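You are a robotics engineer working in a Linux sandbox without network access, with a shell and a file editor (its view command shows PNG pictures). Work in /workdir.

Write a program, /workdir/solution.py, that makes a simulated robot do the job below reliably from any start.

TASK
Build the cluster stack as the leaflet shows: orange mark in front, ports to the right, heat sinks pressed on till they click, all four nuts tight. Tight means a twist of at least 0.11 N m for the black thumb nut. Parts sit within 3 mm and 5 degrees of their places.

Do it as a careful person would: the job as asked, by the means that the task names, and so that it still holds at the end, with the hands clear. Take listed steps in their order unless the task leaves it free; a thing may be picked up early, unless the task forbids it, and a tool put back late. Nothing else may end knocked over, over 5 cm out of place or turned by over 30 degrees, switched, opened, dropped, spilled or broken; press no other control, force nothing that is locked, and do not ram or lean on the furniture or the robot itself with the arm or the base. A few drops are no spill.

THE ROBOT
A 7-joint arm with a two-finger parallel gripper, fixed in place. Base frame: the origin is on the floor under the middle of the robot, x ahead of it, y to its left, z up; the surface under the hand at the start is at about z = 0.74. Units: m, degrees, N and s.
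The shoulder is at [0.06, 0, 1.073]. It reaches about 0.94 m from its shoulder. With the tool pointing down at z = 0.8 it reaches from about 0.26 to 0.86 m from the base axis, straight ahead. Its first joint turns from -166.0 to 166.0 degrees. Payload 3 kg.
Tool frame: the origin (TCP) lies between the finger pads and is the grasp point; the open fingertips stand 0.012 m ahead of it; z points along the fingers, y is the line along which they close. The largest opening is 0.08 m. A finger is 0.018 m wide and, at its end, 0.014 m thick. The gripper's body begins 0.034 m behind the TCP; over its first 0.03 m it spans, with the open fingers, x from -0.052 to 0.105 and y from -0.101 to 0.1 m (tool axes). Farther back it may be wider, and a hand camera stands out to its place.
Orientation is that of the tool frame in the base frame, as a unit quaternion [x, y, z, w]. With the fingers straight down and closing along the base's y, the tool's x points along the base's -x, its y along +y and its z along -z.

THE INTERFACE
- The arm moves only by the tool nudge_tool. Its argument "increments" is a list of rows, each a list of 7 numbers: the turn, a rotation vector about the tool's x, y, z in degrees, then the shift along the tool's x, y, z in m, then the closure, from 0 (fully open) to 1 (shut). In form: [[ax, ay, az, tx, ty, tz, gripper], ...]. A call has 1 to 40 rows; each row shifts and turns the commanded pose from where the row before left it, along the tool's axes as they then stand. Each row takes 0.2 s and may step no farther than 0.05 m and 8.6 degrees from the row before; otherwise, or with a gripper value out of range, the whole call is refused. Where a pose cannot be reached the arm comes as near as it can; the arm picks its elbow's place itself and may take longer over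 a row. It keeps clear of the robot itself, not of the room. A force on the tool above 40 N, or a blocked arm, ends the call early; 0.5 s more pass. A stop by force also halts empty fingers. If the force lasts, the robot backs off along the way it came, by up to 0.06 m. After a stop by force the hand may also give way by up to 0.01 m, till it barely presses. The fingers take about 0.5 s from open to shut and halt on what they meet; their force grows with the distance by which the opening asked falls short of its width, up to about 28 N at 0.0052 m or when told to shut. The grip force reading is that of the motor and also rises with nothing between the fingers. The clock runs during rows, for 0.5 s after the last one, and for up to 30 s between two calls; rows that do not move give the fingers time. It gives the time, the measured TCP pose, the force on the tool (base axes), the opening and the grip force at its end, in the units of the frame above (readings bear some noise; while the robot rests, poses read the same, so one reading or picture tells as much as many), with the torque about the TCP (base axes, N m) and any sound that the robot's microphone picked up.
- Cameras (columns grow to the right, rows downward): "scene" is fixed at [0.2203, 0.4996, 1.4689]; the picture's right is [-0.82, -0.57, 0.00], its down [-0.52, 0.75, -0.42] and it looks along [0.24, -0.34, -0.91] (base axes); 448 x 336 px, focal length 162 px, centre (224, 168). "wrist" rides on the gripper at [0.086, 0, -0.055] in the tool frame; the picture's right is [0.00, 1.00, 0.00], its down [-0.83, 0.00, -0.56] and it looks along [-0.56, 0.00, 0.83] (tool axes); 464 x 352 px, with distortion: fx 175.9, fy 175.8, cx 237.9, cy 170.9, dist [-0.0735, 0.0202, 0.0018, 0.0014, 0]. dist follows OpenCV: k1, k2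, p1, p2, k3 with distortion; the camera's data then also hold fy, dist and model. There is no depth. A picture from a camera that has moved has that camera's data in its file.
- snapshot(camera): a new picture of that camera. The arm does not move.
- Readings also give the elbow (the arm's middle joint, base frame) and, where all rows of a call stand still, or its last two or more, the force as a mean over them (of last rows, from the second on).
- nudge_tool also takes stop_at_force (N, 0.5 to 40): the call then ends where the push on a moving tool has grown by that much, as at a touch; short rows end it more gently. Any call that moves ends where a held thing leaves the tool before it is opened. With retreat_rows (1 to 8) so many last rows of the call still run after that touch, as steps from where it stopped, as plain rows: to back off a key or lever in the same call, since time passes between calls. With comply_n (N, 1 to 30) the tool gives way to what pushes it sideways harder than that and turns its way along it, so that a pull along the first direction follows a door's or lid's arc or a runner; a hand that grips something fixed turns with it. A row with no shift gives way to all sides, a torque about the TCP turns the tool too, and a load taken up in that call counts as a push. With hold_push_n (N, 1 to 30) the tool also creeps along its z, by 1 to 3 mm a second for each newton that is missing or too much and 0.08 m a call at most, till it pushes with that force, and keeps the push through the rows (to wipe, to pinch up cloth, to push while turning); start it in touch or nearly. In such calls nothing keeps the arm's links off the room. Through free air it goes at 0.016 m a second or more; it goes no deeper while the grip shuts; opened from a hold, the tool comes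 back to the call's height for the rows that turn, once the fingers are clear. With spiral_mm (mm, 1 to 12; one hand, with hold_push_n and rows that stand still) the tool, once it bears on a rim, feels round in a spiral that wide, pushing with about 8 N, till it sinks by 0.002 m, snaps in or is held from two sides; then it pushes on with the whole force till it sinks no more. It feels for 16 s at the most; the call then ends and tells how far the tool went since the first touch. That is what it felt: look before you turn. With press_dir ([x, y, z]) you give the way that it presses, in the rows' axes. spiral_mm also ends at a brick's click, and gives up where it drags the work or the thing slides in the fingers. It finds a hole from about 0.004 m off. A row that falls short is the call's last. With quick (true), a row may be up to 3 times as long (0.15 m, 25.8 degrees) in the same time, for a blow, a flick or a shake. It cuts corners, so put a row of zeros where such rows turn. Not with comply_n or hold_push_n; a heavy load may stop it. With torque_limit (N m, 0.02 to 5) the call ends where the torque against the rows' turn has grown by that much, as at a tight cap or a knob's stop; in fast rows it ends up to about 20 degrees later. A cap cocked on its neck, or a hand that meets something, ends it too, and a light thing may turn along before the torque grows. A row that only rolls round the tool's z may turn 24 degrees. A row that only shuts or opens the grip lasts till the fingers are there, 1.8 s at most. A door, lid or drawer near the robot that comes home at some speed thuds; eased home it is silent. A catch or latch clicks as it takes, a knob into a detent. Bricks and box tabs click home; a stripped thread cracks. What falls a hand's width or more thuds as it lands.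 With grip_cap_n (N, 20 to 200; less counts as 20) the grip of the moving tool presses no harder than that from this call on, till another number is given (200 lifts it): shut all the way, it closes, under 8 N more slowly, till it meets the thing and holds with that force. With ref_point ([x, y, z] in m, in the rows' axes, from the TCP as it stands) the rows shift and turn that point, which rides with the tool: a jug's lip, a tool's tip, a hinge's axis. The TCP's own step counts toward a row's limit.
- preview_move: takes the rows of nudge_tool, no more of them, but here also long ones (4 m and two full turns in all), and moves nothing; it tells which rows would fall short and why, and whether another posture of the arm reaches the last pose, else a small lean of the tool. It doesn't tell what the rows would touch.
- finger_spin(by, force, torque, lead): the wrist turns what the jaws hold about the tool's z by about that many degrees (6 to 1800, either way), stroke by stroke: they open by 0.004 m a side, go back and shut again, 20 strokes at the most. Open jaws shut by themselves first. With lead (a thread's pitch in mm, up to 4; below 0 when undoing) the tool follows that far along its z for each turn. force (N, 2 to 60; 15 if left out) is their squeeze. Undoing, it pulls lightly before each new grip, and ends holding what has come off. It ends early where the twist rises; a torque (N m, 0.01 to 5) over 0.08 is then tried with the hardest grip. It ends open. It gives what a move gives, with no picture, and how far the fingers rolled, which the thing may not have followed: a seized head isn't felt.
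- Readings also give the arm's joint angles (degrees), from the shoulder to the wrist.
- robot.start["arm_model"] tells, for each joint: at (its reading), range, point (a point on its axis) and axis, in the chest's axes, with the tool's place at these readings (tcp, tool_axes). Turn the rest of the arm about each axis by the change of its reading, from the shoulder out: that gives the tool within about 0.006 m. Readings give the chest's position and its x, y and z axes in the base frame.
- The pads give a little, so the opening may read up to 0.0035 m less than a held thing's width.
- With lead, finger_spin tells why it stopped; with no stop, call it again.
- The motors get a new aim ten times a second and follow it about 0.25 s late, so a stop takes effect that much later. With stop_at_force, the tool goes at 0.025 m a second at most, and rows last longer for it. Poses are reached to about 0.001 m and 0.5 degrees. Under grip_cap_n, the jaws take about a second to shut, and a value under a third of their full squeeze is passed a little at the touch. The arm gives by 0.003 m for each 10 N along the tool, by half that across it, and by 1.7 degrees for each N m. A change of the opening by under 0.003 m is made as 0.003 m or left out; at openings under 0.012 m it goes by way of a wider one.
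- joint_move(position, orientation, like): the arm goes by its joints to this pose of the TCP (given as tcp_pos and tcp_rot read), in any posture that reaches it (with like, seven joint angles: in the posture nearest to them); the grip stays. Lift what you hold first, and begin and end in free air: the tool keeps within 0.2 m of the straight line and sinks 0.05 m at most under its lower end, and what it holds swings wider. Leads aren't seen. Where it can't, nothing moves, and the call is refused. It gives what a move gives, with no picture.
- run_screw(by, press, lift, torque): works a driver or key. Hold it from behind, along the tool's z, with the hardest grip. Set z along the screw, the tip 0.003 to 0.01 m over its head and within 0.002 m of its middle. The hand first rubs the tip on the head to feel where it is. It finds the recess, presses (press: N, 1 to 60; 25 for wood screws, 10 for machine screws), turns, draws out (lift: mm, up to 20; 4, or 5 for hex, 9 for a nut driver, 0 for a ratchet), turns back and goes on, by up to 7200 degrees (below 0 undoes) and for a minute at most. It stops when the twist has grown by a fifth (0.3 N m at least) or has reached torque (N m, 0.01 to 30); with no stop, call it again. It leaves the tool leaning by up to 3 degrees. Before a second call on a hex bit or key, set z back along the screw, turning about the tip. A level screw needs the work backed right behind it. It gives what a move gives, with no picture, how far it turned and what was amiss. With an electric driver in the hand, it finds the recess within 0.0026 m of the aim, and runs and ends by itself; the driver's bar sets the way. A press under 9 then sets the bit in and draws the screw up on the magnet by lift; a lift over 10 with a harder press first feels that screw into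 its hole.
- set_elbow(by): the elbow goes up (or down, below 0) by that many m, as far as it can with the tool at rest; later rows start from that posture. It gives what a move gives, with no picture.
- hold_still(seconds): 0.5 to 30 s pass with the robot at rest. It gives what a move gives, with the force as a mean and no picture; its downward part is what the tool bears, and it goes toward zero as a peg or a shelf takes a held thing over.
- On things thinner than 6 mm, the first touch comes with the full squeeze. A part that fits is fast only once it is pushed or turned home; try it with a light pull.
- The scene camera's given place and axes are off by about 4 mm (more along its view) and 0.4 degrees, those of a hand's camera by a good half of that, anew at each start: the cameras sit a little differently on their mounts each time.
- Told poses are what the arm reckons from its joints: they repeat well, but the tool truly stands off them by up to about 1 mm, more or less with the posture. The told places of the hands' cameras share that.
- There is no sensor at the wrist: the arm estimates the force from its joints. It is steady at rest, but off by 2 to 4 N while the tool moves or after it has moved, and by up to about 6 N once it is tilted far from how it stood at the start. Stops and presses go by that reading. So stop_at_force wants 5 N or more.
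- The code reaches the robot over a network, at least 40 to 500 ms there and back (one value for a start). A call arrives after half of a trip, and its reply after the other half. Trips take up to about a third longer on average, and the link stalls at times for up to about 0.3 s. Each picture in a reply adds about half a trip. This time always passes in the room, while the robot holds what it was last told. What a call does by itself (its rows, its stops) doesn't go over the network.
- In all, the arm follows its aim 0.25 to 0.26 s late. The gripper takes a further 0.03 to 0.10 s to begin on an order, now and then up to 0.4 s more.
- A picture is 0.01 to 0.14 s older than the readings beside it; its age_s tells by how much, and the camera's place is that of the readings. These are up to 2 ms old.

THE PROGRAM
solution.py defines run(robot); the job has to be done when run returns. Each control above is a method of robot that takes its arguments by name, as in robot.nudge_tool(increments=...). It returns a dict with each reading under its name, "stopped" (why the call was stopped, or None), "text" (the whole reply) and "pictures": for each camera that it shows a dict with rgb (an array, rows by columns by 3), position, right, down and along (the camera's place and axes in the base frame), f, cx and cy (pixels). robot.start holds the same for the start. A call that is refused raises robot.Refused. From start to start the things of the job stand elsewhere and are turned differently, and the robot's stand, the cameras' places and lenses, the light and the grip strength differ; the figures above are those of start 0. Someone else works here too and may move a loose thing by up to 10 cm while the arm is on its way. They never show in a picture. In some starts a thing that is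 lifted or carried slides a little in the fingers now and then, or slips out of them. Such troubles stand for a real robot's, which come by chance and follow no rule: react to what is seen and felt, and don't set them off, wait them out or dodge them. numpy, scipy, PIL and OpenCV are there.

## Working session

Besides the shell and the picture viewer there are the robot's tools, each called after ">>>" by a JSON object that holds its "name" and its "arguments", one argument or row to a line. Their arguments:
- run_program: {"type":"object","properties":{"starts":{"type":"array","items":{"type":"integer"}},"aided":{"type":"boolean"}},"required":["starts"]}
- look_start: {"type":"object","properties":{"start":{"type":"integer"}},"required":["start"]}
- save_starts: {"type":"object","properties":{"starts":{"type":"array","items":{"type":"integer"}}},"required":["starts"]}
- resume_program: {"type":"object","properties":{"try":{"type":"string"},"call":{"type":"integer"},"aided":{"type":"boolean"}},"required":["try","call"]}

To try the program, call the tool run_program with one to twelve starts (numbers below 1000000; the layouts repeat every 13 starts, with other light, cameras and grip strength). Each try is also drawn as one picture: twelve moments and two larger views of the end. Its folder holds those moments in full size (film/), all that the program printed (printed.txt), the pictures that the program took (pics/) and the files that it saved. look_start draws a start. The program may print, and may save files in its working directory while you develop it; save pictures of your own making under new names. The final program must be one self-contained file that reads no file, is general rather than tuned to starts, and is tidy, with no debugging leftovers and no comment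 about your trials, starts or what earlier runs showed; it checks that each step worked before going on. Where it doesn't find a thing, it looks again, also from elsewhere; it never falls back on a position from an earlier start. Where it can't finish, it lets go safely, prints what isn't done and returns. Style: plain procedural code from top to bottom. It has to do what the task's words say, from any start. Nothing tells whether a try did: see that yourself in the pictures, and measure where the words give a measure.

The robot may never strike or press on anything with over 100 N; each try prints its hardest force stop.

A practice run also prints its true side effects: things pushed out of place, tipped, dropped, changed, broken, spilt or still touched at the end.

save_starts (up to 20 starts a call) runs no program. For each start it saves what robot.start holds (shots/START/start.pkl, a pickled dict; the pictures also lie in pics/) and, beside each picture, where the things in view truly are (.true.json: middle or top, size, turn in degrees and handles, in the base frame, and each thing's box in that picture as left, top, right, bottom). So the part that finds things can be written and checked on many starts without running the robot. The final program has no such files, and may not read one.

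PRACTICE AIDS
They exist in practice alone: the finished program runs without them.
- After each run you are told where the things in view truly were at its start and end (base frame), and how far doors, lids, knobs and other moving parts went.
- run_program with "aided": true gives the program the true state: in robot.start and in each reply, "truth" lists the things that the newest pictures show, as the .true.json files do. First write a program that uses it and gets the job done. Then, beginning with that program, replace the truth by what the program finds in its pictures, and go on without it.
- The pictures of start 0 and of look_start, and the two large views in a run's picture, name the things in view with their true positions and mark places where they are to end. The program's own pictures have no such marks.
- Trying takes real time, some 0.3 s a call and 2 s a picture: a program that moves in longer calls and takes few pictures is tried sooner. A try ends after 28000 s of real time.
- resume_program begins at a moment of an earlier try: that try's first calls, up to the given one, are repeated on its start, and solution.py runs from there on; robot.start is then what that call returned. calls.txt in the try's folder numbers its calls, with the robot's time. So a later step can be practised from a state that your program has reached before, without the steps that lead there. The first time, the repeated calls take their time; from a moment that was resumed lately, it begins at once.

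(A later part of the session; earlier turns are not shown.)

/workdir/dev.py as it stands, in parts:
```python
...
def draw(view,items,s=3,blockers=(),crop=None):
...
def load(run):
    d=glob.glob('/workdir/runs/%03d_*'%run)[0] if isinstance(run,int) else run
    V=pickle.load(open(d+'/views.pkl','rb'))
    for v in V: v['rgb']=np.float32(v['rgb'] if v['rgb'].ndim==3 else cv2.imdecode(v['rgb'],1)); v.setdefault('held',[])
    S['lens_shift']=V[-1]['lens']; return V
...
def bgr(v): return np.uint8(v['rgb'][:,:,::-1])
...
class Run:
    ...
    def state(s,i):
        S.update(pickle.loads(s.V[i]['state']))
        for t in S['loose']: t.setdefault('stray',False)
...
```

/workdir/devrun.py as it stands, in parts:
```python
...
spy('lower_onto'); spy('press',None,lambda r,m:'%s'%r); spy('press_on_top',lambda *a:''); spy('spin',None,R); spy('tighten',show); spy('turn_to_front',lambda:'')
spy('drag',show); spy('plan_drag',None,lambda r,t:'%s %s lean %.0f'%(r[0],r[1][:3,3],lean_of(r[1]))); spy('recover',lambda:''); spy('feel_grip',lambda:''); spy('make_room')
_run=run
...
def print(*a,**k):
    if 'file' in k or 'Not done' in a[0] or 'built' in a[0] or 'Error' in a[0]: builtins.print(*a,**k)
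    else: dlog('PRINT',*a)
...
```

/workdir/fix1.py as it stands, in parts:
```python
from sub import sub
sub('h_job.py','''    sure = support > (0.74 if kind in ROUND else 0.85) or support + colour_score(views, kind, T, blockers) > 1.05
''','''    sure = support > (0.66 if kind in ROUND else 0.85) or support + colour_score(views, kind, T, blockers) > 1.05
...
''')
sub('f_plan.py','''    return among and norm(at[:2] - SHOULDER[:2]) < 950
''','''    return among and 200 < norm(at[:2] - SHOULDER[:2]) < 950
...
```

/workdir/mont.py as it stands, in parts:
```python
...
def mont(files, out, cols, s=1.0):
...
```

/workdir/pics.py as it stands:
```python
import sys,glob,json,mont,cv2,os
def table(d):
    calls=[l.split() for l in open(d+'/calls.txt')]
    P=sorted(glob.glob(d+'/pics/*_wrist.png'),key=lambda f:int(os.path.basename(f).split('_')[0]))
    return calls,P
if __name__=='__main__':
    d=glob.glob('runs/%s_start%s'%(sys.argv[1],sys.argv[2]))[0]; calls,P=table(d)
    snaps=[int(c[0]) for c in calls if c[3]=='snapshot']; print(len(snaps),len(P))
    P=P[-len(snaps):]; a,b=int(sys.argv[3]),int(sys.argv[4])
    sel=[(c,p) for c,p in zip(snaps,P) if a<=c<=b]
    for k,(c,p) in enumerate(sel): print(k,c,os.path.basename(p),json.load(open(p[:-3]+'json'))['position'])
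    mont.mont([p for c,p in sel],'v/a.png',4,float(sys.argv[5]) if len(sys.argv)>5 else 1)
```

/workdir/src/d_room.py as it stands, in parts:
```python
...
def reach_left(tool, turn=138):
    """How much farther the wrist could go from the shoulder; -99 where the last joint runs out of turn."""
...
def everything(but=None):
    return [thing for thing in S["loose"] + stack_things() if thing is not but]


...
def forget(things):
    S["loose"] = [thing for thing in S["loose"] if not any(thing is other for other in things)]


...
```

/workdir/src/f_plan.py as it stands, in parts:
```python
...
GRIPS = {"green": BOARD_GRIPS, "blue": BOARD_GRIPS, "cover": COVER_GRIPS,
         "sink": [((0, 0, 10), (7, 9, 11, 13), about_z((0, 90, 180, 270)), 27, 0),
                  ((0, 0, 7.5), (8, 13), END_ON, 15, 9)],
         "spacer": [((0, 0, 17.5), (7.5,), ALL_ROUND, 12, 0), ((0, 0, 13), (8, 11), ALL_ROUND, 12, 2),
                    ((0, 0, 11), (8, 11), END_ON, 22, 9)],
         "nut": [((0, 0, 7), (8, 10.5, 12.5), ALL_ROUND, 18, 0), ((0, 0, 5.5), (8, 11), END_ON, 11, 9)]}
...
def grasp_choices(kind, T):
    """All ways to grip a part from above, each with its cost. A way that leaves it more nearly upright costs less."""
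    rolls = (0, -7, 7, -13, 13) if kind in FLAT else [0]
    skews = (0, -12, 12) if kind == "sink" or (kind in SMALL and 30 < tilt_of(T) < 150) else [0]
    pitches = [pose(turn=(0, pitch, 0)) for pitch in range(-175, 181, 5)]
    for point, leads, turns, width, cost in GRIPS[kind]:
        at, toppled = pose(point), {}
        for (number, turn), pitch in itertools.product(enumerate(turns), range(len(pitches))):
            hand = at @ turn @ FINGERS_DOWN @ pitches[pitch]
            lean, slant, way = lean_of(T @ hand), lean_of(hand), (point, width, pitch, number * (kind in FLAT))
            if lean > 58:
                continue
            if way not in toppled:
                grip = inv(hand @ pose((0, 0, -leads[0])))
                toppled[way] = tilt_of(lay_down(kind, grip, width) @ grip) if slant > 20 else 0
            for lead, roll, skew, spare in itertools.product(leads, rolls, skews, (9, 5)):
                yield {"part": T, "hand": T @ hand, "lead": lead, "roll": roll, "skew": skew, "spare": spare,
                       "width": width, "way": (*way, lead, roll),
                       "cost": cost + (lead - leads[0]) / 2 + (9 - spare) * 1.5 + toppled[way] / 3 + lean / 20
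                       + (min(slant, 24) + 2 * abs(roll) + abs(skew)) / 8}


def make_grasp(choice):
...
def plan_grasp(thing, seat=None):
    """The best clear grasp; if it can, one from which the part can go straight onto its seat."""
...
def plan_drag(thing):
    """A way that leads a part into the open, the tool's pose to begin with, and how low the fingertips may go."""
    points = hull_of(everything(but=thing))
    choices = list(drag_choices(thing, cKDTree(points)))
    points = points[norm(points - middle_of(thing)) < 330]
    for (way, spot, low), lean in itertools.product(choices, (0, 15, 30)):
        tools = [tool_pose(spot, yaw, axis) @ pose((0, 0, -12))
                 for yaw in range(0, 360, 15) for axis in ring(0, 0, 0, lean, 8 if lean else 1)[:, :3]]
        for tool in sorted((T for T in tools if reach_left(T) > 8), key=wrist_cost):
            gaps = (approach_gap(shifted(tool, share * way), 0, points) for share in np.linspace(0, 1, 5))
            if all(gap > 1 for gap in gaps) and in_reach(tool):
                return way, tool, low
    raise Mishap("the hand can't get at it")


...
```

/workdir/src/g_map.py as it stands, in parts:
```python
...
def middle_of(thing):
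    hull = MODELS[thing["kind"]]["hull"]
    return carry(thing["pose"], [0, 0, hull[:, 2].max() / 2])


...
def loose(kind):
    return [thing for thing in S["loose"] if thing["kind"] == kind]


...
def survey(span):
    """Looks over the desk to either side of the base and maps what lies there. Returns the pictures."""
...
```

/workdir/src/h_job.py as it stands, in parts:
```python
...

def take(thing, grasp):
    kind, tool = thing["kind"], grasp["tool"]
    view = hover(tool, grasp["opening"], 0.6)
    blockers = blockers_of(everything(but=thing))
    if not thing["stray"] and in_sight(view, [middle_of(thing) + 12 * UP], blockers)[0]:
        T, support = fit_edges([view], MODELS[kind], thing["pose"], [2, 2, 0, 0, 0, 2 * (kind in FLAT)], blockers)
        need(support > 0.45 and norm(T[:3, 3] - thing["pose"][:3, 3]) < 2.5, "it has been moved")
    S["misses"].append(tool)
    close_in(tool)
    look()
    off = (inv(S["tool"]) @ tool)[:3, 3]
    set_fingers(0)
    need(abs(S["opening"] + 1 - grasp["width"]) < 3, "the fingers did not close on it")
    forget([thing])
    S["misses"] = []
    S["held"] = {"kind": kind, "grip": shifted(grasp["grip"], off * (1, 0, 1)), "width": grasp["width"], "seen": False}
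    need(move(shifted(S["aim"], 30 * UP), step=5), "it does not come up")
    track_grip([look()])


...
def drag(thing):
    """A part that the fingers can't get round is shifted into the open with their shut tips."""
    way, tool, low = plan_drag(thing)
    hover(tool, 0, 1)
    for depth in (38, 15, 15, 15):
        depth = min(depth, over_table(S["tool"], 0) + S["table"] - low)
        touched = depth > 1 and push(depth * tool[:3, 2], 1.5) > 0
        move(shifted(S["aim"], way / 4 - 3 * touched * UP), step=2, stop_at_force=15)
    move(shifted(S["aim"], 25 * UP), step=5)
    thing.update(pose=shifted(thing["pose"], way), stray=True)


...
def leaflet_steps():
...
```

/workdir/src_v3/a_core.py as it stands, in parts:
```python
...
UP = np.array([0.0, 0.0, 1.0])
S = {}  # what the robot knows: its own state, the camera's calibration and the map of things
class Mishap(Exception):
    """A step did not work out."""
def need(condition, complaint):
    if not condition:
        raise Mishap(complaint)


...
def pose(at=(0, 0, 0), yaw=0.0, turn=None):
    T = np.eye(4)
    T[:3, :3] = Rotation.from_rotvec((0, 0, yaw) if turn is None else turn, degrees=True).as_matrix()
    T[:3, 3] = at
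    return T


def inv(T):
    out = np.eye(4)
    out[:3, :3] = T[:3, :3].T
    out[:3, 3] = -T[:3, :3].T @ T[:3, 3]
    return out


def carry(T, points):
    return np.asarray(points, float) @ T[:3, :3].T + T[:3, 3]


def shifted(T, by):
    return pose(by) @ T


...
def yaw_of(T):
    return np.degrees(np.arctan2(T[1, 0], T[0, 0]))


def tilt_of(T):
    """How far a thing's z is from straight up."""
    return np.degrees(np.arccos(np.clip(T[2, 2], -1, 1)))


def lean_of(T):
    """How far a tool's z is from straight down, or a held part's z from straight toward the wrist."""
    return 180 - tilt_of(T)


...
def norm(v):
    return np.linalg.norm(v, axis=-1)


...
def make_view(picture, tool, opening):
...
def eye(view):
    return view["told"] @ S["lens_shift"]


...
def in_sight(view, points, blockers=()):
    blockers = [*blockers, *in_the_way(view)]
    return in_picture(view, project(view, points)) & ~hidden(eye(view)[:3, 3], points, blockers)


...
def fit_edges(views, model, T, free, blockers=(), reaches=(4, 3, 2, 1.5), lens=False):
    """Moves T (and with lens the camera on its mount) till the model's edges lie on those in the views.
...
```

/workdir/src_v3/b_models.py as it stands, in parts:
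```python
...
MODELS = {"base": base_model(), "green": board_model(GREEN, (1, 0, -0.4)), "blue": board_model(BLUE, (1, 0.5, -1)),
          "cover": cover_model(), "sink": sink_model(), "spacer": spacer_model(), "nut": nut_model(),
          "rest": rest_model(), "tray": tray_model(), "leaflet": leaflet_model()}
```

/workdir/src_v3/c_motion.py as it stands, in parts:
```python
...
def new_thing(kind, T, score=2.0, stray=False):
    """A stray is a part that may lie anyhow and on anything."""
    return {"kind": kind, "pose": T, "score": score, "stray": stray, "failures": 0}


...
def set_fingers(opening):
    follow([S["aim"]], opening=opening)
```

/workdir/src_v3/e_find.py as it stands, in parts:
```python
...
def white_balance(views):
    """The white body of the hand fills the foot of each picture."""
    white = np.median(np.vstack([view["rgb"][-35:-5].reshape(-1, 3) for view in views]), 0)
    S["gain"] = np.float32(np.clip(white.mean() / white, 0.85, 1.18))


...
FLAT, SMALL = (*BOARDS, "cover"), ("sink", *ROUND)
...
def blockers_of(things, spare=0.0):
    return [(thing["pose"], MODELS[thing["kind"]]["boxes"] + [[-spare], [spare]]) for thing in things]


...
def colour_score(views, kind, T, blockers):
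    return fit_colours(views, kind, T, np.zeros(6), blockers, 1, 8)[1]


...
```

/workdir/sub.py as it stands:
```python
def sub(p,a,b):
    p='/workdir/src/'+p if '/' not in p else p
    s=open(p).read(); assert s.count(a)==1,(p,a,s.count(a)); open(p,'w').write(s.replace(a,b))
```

View /workdir/v/a.png

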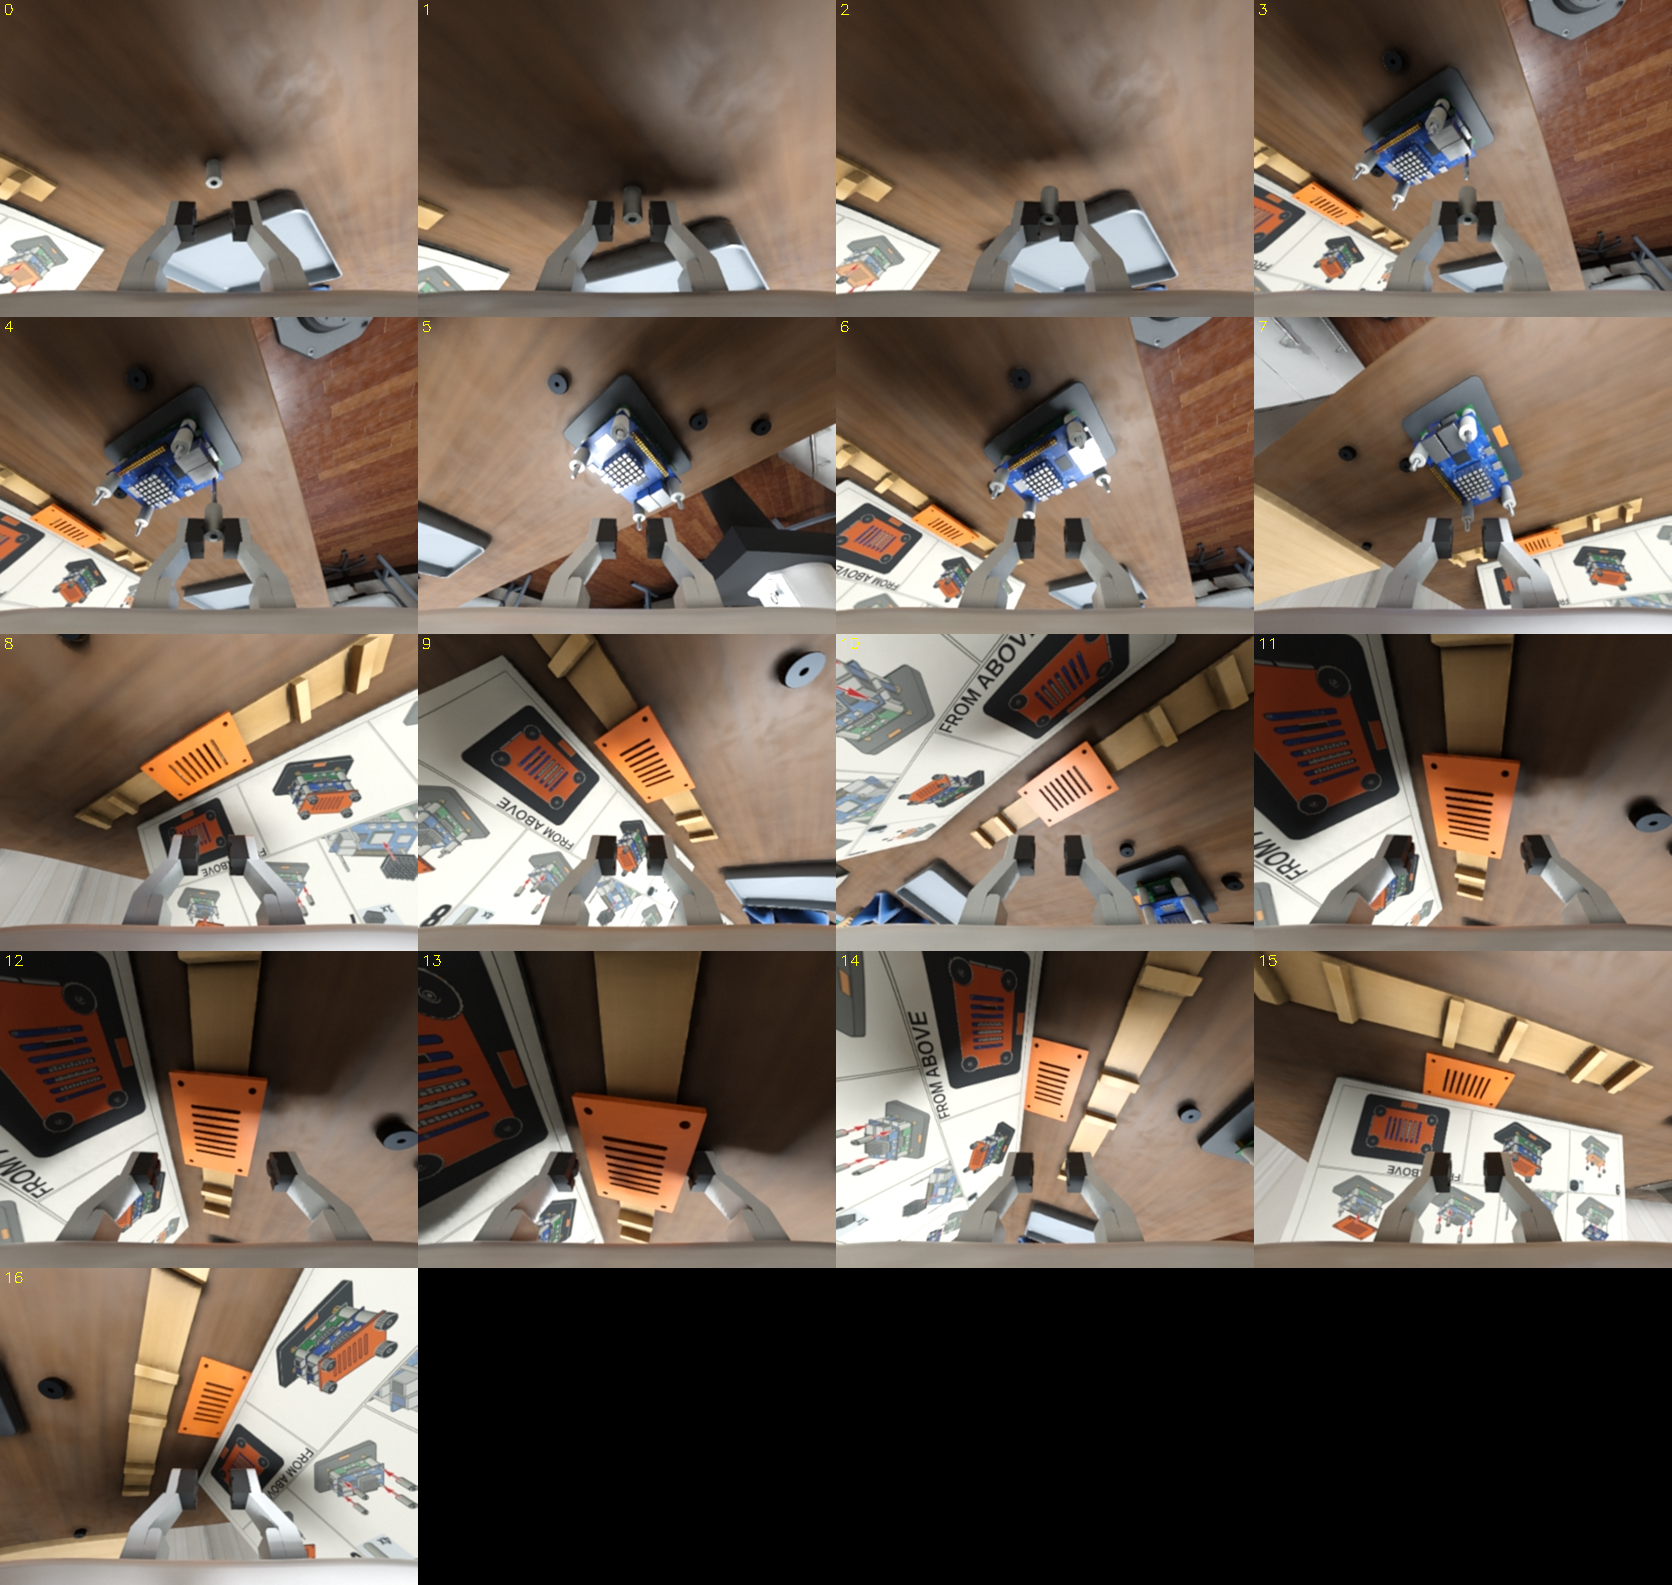

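```bash
cd /workdir; cat > t210.py <<'EOF'
from dev import *
import json
d='runs/032_start210/pics/'
def pv(n,opening=67):
    j=json.load(open(d+'%d_wrist.json'%n)); j['rgb']=cv2.imread(d+'%d_wrist.png'%n)[:,:,::-1]
    v=make_view(j,np.eye(4),opening); v['tool']=v['told']@inv(S['mount']); return v
r=Run(31,106); r.state(60); S['lens_shift']=np.eye(4); S['held']=None
for n in (645,647,649):
    v=pv(n); T=v['tool']; print(n,T[:3,3],'x',T[:3,0],'y',T[:3,1],'z',T[:3,2],'lean',lean_of(T))
    C,s=fit_edges([v],MODELS['cover'],pose((505,663,756),-44),[3,3,2,2,2,3]); print('  cover',C[:3,3],yaw_of(C),tilt_of(C),s, 'in tool',carry(inv(T)@C,[[0,-29,0],[0,-29,4],[0,29,0],[0,29,4]]))
mont.mont([bgr(pv(649))[100:330,100:400],bgr(pv(647))[100:330,100:400]],'v/a.png',2,2.5)
EOF
python3 t210.py; cp solution.py final_032.py; cat > solution.py <<'EOF'
import numpy as np
def run(robot):
    r = robot.start
    print(r["text"][:700])
    r = robot.snapshot(camera="wrist")
    for w in (64, 60, 56, 52, 44, 30):
        r = robot.nudge_tool(increments=[[0, 0, 0, 0, 0, 0, 1 - w / 80]])
        print(w, r["width"], r["grip_force"], r["ft_force"], r["tcp_pos"], r["stopped"], r.get("heard"))
        r = robot.snapshot(camera="wrist")
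        print([(t["name"], t["centre"], t.get("tilt")) for t in r.get("truth", []) if t["name"] in ("vented cover", "board rest")])
EOF
```

```text
645 [501.3  657.83 793.25] x [ 0.71 -0.7  -0.  ] y [-0.68 -0.69 -0.23] z [ 0.16  0.17 -0.97] lean 13.305655934698478
  cover [507.76 661.02 759.43] -44.354455346989184 0.6376644307252035 1.0 in tool [[  2.53  29.44  28.09]
 [  2.51  28.56  24.19]
 [  2.34 -27.13  40.86]
 [  2.32 -28.01  36.96]]
647 [501.68 658.72 792.86] x [ 0.71 -0.7  -0.  ] y [-0.68 -0.69 -0.23] z [ 0.16  0.17 -0.97] lean 13.315386335154528
  cover [507.74 661.36 759.57] -44.37275584921509 0.5313278088873107 1.0 in tool [[  2.62  29.97  27.36]
 [  2.59  29.08  23.46]
 [  2.47 -26.58  40.24]
 [  2.44 -27.47  36.34]]
649 [506.2  663.64 764.15] x [ 0.71 -0.7  -0.  ] y [-0.68 -0.69 -0.23] z [ 0.16  0.17 -0.97] lean 13.324394882470386
  cover [507.81 660.9  759.59] -44.41618195489147 0.3267531307014412 0.956439393939394 in tool [[  3.14  30.1   -2.31]
 [  3.11  29.2   -6.2 ]
 [  3.02 -26.4   10.81]
 [  2.99 -27.3    6.91]]
```

View /workdir/v/a.png

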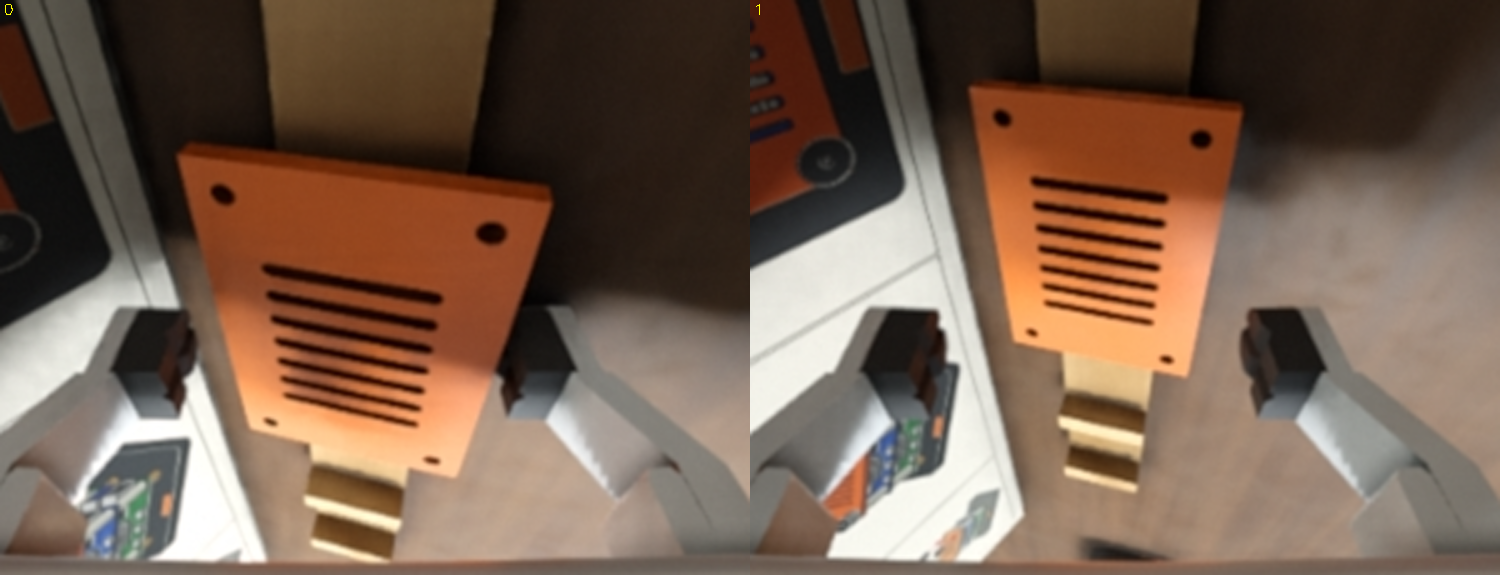

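>>> {"name": "resume_program", "arguments": {
  "try": "032_start210",
  "call": 597,
  "aided": true
}}

```text
start 210: the program ran to its end; ended at 1016 s after 13 calls; force stops 0; side effects: stack cover is still touched; picture: runs/033_start210/film.png
truly, at the start (base frame, m): cluster base middle [0.369, 0.493, 0.781], turned -133.0 degrees; green node board middle [0.552, 0.361, 0.749], turned 76.0 degrees; white spacer middle [0.217, 0.724, 0.751], turned 63.0 degrees; white spacer middle [0.343, 0.664, 0.751], turned 111.0 degrees; white spacer middle [0.602, 0.5, 0.751], turned -52.0 degrees; blue node board middle [0.238, 0.57, 0.749], turned 114.0 degrees; white spacer middle [0.373, 0.698, 0.751], turned -64.0 degrees; white spacer middle [0.503, 0.511, 0.751], turned -157.0 degrees; white spacer middle [0.477, 0.464, 0.751], turned -100.0 degrees; white spacer middle [0.469, 0.601, 0.751], turned -9.0 degrees; vented cover middle [0.505, 0.663, 0.758], turned -44.0 degrees; clip-on heat sink middle [0.534, 0.482, 0.747], turned -57.0 degrees; clip-on heat sink middle [0.646, 0.459, 0.747], turned -75.0 degrees; black thumb nut middle [0.429, 0.57, 0.745], turned -23.0 degrees; black thumb nut middle [0.417, 0.355, 0.745], turned -25.0 degrees; black thumb nut middle [0.411, 0.427, 0.745], turned -43.0 degrees
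truly, at the end (base frame, m): cluster base middle [0.369, 0.493, 0.781], turned -133.0 degrees; green node board middle [0.368, 0.492, 0.771], turned -133.0 degrees; blue node board middle [0.369, 0.493, 0.794], turned -133.0 degrees; vented cover middle [0.512, 0.67, 0.76], turned -44.0 degrees; black thumb nut middle [0.429, 0.57, 0.745], turned -23.0 degrees; board rest middle [0.501, 0.659, 0.748], turned -44.0 degrees; cluster leaflet middle [0.561, 0.818, 0.873], turned -45.0 degrees; grey tray middle [0.138, 0.887, 0.752], turned -45.0 degrees
taken
64 0.0635 0.0 [1.0, -1.9, 1.1] [0.5058, 0.6631, 0.7638] None None
[('vented cover', [0.505, 0.663, 0.758], 0), ('board rest', [0.505, 0.663, 0.748], 0)]
60 0.0595 0.1 [0.9, -2.0, 1.2] [0.5058, 0.6631, 0.7638] None None
[('vented cover', [0.506, 0.664, 0.758], 0), ('board rest', [0.505, 0.663, 0.748], 0)]
56 0.0558 0.0 [-0.1, -2.3, 0.8] [0.506, 0.6633, 0.7636] None None
[('vented cover', [0.51, 0.669, 0.759], 7), ('board rest', [0.505, 0.663, 0.748], 0)]
52 0.0517 0.3 [0.0, -2.0, 0.6] [0.506, 0.6634, 0.7638] None None
[('vented cover', [0.51, 0.669, 0.76], 10), ('board rest', [0.505, 0.663, 0.748], 0)]
44 0.0437 0.0 [-0.2, -1.8, 1.5] [0.5061, 0.6634, 0.764] None None
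[('vented cover', [0.511, 0.67, 0.761], 21), ('board rest', [0.505, 0.663, 0.748], 0)]
30 0.03 0.3 [0.3, -1.2, 1.0] [0.5061, 0.6634, 0.7641] None None
[('vented cover', [0.512, 0.67, 0.76], 41), ('board rest', [0.501, 0.659, 0.748], 0)]
```

```bash
cd /workdir; cp final_032.py solution.py; grep -h -B1 "plan_grasp -> grasp w58" runs/0{27,28,29,30,31}_start*/log.txt /dev/null | grep -c grasp; for d in runs/0{28,29,30,31}_start*; do s=${d##*start}; grep -B1 "plan_grasp -> grasp w58" $d/log.txt | grep -v '^--' | paste - - | awk -v s=$s '{k=""; for(i=1;i<=NF;i++){ if($i=="cover"||$i=="green"||$i=="blue")k=$i; if($i=="grasp") o=$(i+2)" "$(i+3)" "$(i+4)" "$(i+5)" "$(i+7)" "$(i+8)" "$(i+9)} print s%13,s,k,o}'; done | sort -n | grep -v "lead6.5 r0" 
```

```text
49
1 53 cover slant12 lean12 lead6.5 r7 gap3.7 reach80 c7.0
2 106 cover slant13 lean13 lead6.5 r13 gap6.4 reach38 c4.5
2 54 cover slant13 lean13 lead10.9 r13 gap4.9 reach39 c5.7
3 107 cover slant14 lean14 lead6.5 r13 gap15.0 reach5 c5.6
3 68 cover slant13 lean13 lead6.5 r13 gap15.0 reach2 c4.5
4 108  slant24 lean22 lead3.0 r13 gap5.9 reach5 c13.5
4 43  slant20 lean21 lead7.0 r13 gap14.8 reach3 c13.6
4 56  slant20 lean22 lead3.0 r13 gap15.0 reach2 c12.6
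5 109 cover slant16 lean16 lead6.5 r13 gap6.4 reach4 c11.8
5 44  slant164 lean32 lead7.0 r-13 gap1.2 reach157 c54.4
5 44  slant168 lean31 lead7.0 r-7 gap3.5 reach183 c52.2
5 44  slant170 lean33 lead10.0 r0 gap1.3 reach235 c50.1
5 44 green slant160 lean31 lead7.0 r0 gap1.4 reach238 c47.6
5 44 green slant160 lean31 lead7.0 r0 gap2.6 reach239 c47.7
5 57  slant16 lean16 lead6.5 r13 gap7.8 reach5 c11.8
9 48 cover slant10 lean10 lead9.0 r0 gap5.8 reach12 c3.0
9 61 cover slant10 lean10 lead9.0 r0 gap5.7 reach13 c3.0
11 115 cover slant13 lean13 lead6.5 r13 gap15.0 reach16 c4.7
11 63 cover slant13 lean13 lead6.5 r13 gap10.9 reach15 c4.5
12 64 cover slant12 lean12 lead6.5 r7 gap5.7 reach57 c5.2grep: runs/029_start*/log.txt: No such file or directory
grep: runs/029_start49/log.txt: No such file or directory
```

```bash
cd /workdir; cat > miss.py <<'EOF'
import sys,json,glob,mont,cv2
from pics import table
ims=[]
for st in sys.argv[2:]:
    d='runs/%s_start%s'%(sys.argv[1],st); calls,P=table(d)
    snaps=[k for k,c in enumerate(calls) if c[3]=='snapshot']; P=P[-len(snaps):]
    for j,(a,b) in enumerate(zip(snaps,snaps[1:])):
        z=json.load(open(P[j][:-3]+'json'))['position'][2]
        n=sum(c[3]=='nudge_tool' for c in calls[a:b])
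        if z<0.835 and n==4 and j>3:
            z0=json.load(open(P[j-1][:-3]+'json'))['position'][2]
            if 0.02<z0-z<0.035: print(st,calls[a][0],z); ims+=[P[j-2],P[j-1],P[j],P[j+1]]
mont.mont(ims,'v/a.png',4,.85)
EOF
python3 miss.py 032 201 207 208
```

```text
201 649 0.809
207 75 0.8162
208 371 0.8198
```

View /workdir/v/a.png

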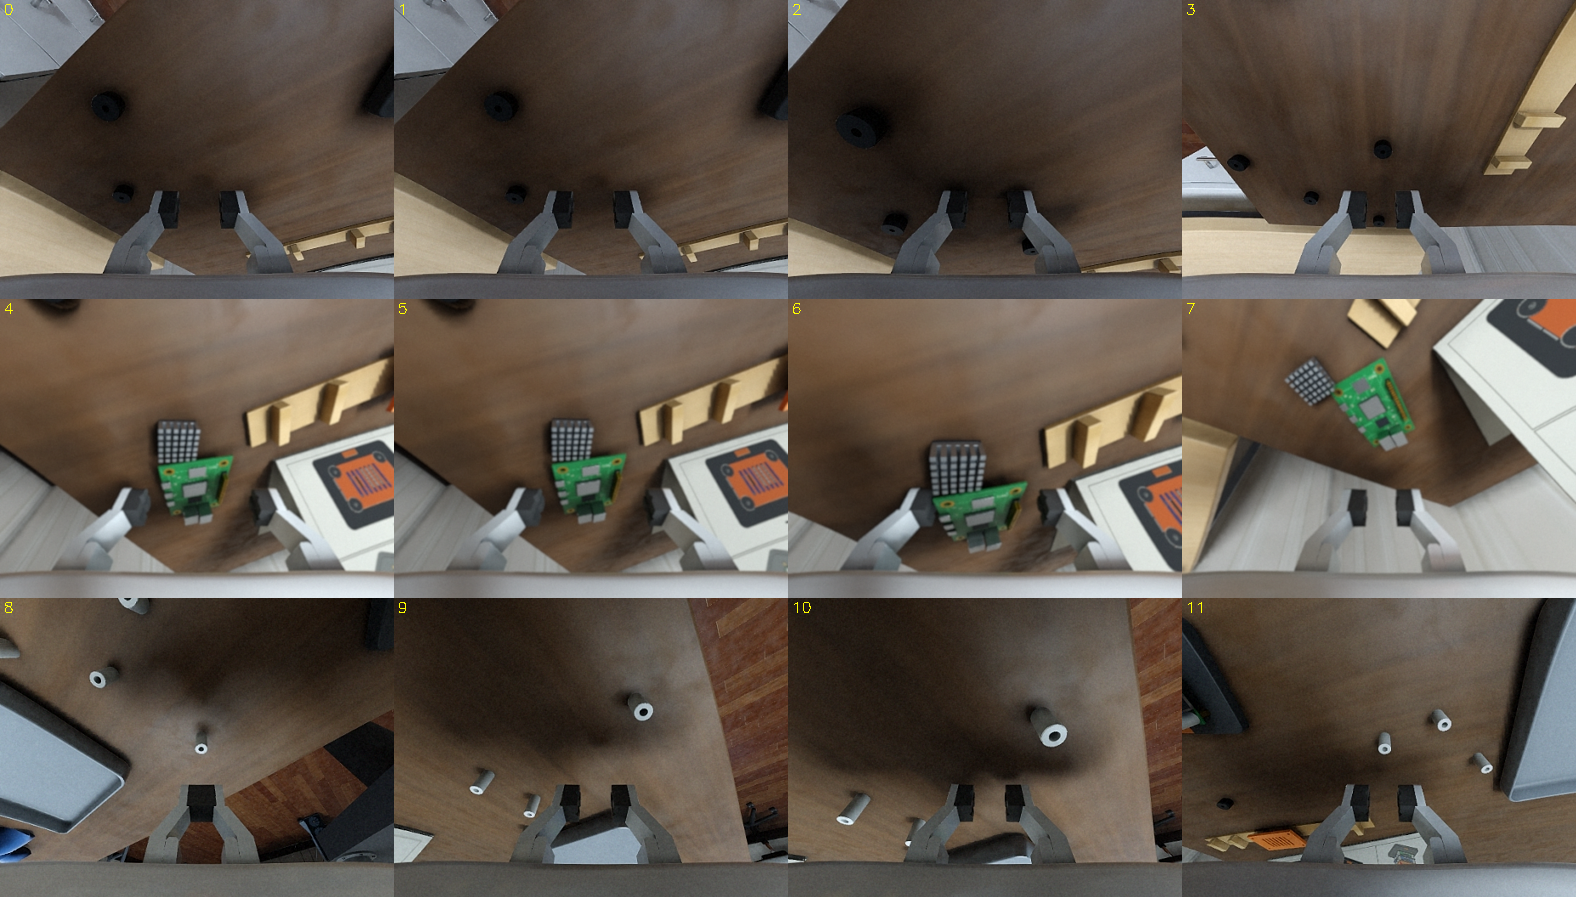

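```bash
cd /workdir; cat > t208.py <<'EOF'
from dev import *
import json
from pics import table
r=Run(31,106); r.state(60); S['lens_shift']=np.eye(4); S['held']=None
def pv(f,opening):
    j=json.load(open(f[:-3]+'json')); j['rgb']=cv2.imread(f)[:,:,::-1]
    v=make_view(j,np.eye(4),opening); v['tool']=v['told']@inv(S['mount']); return v
ims=[]
for st,call,kind,op in ((201,649,'nut',27),(208,371,'spacer',21)):
    calls,P=table('runs/032_start%d'%st); snaps=[int(c[0]) for c in calls if c[3]=='snapshot']; P=P[-len(snaps):]; j=snaps.index(call)
    at=pv(P[j],op)['tool'][:3,3]; v=pv(P[j-1],op); th=new_thing(kind,pose([*at[:2],740.5]))
    print(at,in_sight(v,[middle_of(th)+12*UP]))
    T,s=fit_edges([v],MODELS[kind],th['pose'],[2,2,0,0,0,0]); print(s,T[:3,3]-th['pose'][:3,3])
    S['gain']=np.ones(3,np.float32); print('col',colour_score([v],kind,th['pose'],()))
    ims.append(draw(v,[(MODELS[kind],T)],4,crop=500))
mont.mont(ims,'v/a.png',2,1)
EOF
python3 t208.py
```

```text
[597.9  400.38 754.71] [ True]
0.4418604651162791 [-0.9  -0.32  0.  ]
col 0.009068627938545522
[185.35 586.97 765.2 ] [ True]
0.5601503759398496 [-0.38 -0.4   0.  ]
col 0.00024509808216463774
```

```bash
cd /workdir; cat > hov.py <<'EOF'
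from dev import *
import re
res={}
for st in (104,106,107,108,109,110,111,112,113,114,115,116):
    r=Run(31,st); white_balance(r[1:5])
    for i in range(1,len(r.V)-1):
        a,b=r.V[i],r.V[i+1]
        if not(a['tag'].endswith('take') and b['tag'].endswith('take')): continue
        if not 25<norm((a['tool']-b['tool'])[:3,3])<35 or b['tool'][2,3]>a['tool'][2,3]: continue
        r.state(i); v=r[i]
        th=min(S['loose'],key=lambda t:norm(middle_of(t)-b['tool'][:3,3])-(25 if t['kind'] in FLAT else 0) if t['kind'] in GRIPS else 1e9)
        kind=th['kind']; bl=blockers_of(everything(but=th))
        vis=in_sight(v,[middle_of(th)+12*UP],bl)[0]
        T,s=fit_edges([v],MODELS[kind],th['pose'],[2,2,0,0,0,2*(kind in FLAT)],bl); c=colour_score([v],kind,T,bl)
        res.setdefault(kind,[]).append((round(s,2),round(c,2),round(norm((T-th['pose'])[:3,3]),1),st,i,bool(vis),th['stray']))
for k,L in res.items():
    print(k,len(L),[tuple(map(float,x[:3]))+x[3:] for x in sorted(L,key=lambda x:x[0]+x[1])[:7]]); print('   min support',sorted(float(x[0]) for x in L)[:8])
EOF
python3 hov.py
```

```text
green 18 [(0.68, 0.1, 0.6, 114, 33, True, False), (0.81, 0.06, 0.1, 109, 32, True, False), (0.87, 0.16, 0.4, 111, 34, True, False), (0.92, 0.69, 0.1, 110, 50, True, False), (0.99, 0.72, 0.3, 107, 34, True, False), (0.93, 0.78, 0.2, 116, 43, True, False), (0.96, 0.82, 0.7, 115, 34, True, False)]
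   min support [0.68, 0.81, 0.87, 0.92, 0.93, 0.96, 0.96, 0.96]
sink 27 [(0.85, 0.11, 0.1, 109, 44, True, False), (0.98, 0.04, 0.2, 115, 47, True, False), (0.87, 0.35, 0.4, 112, 51, True, False), (0.99, 0.43, 0.2, 106, 45, True, False), (1.0, 0.51, 0.4, 107, 55, True, False), (1.0, 0.53, 0.1, 116, 55, True, False), (1.0, 0.57, 0.3, 115, 151, True, False)]
   min support [0.85, 0.87, 0.96, 0.98, 0.99, 0.99, 1.0, 1.0]
spacer 96 [(0.97, 0.43, 0.2, 115, 171, True, False), (0.95, 0.56, 0.2, 113, 181, True, False), (0.91, 0.82, 0.2, 110, 103, True, False), (0.91, 0.84, 0.1, 112, 114, True, False), (0.94, 0.86, 0.3, 110, 161, True, False), (0.97, 0.83, 0.2, 112, 69, True, False), (0.91, 0.89, 0.3, 108, 70, True, False)]
   min support [0.83, 0.86, 0.86, 0.87, 0.88, 0.88, 0.89, 0.9]
blue 14 [(0.9, 0.39, 0.1, 111, 130, True, False), (0.86, 0.81, 0.1, 108, 125, True, False), (0.92, 0.76, 0.7, 111, 140, True, False), (0.94, 0.78, 0.5, 104, 125, True, False), (0.96, 0.77, 0.2, 110, 128, True, False), (0.94, 0.79, 0.9, 114, 135, True, False), (0.95, 0.82, 0.4, 115, 139, True, False)]
   min support [0.86, 0.9, 0.92, 0.94, 0.94, 0.95, 0.96, 0.96]
cover 13 [(1.0, 0.76, 0.0, 109, 241, True, False), (1.0, 0.81, 0.1, 115, 230, True, False), (1.0, 0.82, 0.4, 107, 234, True, False), (0.86, 0.98, 0.6, 111, 222, True, False), (1.0, 0.86, 0.4, 112, 219, True, False), (0.99, 0.88, 0.4, 106, 212, True, False), (0.88, 0.99, 0.3, 116, 239, True, False)]
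   min support [0.86, 0.88, 0.99, 0.99, 1.0, 1.0, 1.0, 1.0]
nut 48 [(1.0, -0.58, 0.6, 106, 224, True, False), (0.54, -0.02, 1.4, 111, 273, True, False), (0.98, -0.04, 0.4, 116, 283, True, False), (0.98, 0.2, 0.6, 108, 289, True, False), (1.0, 0.24, 0.5, 107, 248, True, False), (0.98, 0.57, 0.2, 115, 283, True, False), (0.98, 0.61, 0.3, 108, 276, True, False)]
   min support [0.54, 0.86, 0.87, 0.87, 0.88, 0.91, 0.91, 0.93]
```

```bash
cd /workdir; cat > fix2.py <<'EOF'
from sub import sub
sub('h_job.py','need(support > 0.45 and norm(T[:3, 3] - thing["pose"][:3, 3]) < 2.5, "it has been moved")','need(support > 0.65 and norm(T[:3, 3] - thing["pose"][:3, 3]) < 2.5, "it has been moved")')
sub('h_job.py','''    set_fingers(0)
    need(abs(S["opening"] + 1 - grasp["width"]) < 3, "the fingers did not close on it")
''','''    shut_on(grasp)
''')
sub('h_job.py','''def take(thing, grasp):
''','''def shut_on(grasp):
    """A plate's edges are first only tried, so that a miss does not tip it over."""
    for opening in (grasp["width"] - 5, 0) if grasp["width"] > 50 else [0]:
        set_fingers(opening)
        if abs(S["opening"] + 1 - grasp["width"]) > 3:
            set_fingers(grasp["opening"])
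            raise Mishap("the fingers did not close on it")


def take(thing, grasp):
''')
sub('f_plan.py','''                       "cost": cost + (lead - leads[0]) / 2 + (9 - spare) * 1.5 + toppled[way] / 3 + lean / 20
                       + (min(slant, 24) + 2 * abs(roll) + abs(skew)) / 8}
''','''                       "cost": cost + (lead - leads[0]) / 2 + (9 - spare) * 1.5 + toppled[way] / 3 + lean / 20
                       + (min(slant, 24) + 2 * abs(roll) + abs(skew)) / 8
                       + max(0, lead - 7) * abs(roll) / 4 * (width > 50)}
''')
EOF
python3 fix2.py; cat > t210b.py <<'EOF'
from dev import *
class R:
    def preview_move(s,**k): return {'text':''}
r=Run(30,54); i=next(k for k,v in enumerate(r.V) if v['tag'].endswith('take') and pickle.loads(v['state'])['stack'].__len__()==12)
r.state(i); S.update(misses=[],robot=R(),mishaps=0,opening=20)
for t in S['loose']: print(t['kind'],t['pose'][:3,3],round(yaw_of(t['pose']),1))
c=loose('cover')[0]; seat=leaflet_steps()[12][1]
def sg(x): return x and 'w%d slant%.0f lean%.0f lead%.1f r%d gap%.1f reach%.0f c%.1f'%(x['width'],lean_of(x['grip']),lean_of(x['tool']),x['lead'],x['roll'],x['gap'],reach_left(x['tool']),x['cost'])
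L=loose('leaflet')[0]; L0=L['pose'].copy(); print('cover in leaflet',carry(inv(L0),c['pose'][:3,3]))
for d in (0,-2,-4,-6,-8):
    L['pose']=L0@pose((0,d,0)); print(d,sg(plan_grasp(c,seat)))
L['pose']=L0
c['pose']=pose((521,683,740),-45); print('cover in leaflet',carry(inv(L0),c['pose'][:3,3]))
for name in ('old','new'):
    if name=='new': rs=loose('rest')[0]; rs['pose']=shifted(rs['pose'],(-27,-28,0))
    t0=time.time(); print(name,sg(plan_grasp(c,seat)))
    try: w,T,low=plan_drag(c); print(carry(inv(L0),w)-carry(inv(L0),0*w),T[:3,3],lean_of(T),time.time()-t0)
    except Mishap as e: print(e,time.time()-t0)
EOF
python3 t210b.py
```

```text
leaflet [493.95 740.44 740.  ] -43.1
rest [503.82 665.66 740.  ] 135.6
nut [629.48 365.28 740.  ] 0.0
nut [411.03 425.78 740.  ] 0.0
nut [416.29 353.77 740.  ] 0.0
cover [504.83 662.43 755.6 ] 136.0
cover in leaflet [ 61.23 -49.54  15.6 ]
0 w58 slant13 lean13 lead6.5 r13 gap4.0 reach38 c4.6
-2 w58 slant13 lean13 lead6.5 r13 gap2.5 reach38 c4.6
-4 w58 slant13 lean13 lead6.5 r13 gap1.8 reach38 c4.6
-6 w58 slant13 lean13 lead6.5 r13 gap1.4 reach38 c4.6
-8 w58 slant13 lean13 lead9.0 r13 gap1.2 reach45 c17.0
cover in leaflet [ 58.99 -23.47   0.  ]
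old None
the hand can't get at it 3.8772213459014893
new None
[ 30.06 -32.13   0.  ] [518.8  680.8  755.59] 15.0 3.6931333541870117
```

```bash
cd /workdir; cat > fix3.py <<'EOF'
from sub import sub
sub('h_job.py','''    """A part that the fingers can't get round is shifted into the open with their shut tips."""
    way, tool, low = plan_drag(thing)
''','''    """A part that the fingers can't get round is shifted into the open with their shut tips. Where the map leaves no
    room even for that, it is made anew."""
    plan = plan_drag(thing)
    if plan is None:
        forget(loose("rest"))
        survey(330)
        raise Mishap("the hand can't get at it")
    way, tool, low = plan
''')
sub('f_plan.py','''                return way, tool, low
    raise Mishap("the hand can't get at it")
''','''                return way, tool, low
    return None
''')
EOF
python3 fix3.py; sed -i "s/spy('plan_drag',None,lambda r,t:'%s %s lean %.0f'%(r\[0\],r\[1\]\[:3,3\],lean_of(r\[1\])))/spy('plan_drag',None,lambda r,t:r and '%s %s lean %.0f'%(r[0],r[1][:3,3],lean_of(r[1])))/" devrun.py; python3 - <<'EOF'
import json
from pics import table
calls,P=table('runs/032_start207'); snaps=[int(c[0]) for c in calls if c[3]=='snapshot']; P=P[-len(snaps):]
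print(' '.join('%d:%d'%(c,1000*json.load(open(p[:-3]+'json'))['position'][2]) for c,p in zip(snaps,P) if 120<c<800 and json.load(open(p[:-3]+'json'))['position'][2]>.925))
EOF
```

```text
514:931 516:931 518:931 520:984 522:985 524:985
```

```bash
cd /workdir; python3 pics.py 032 207 484 548 0.75 | awk '{printf "%s:%s ",$1,$2}'
```

```text
414:415 0:485 1:487 2:490 3:492 4:494 5:497 6:499 7:501 8:503 9:508 10:510 11:512 12:514 13:516 14:518 15:520 16:522 17:524 18:527 19:529 20:531 21:534 22:536 23:538 24:541 25:543 26:545 27:547 
```

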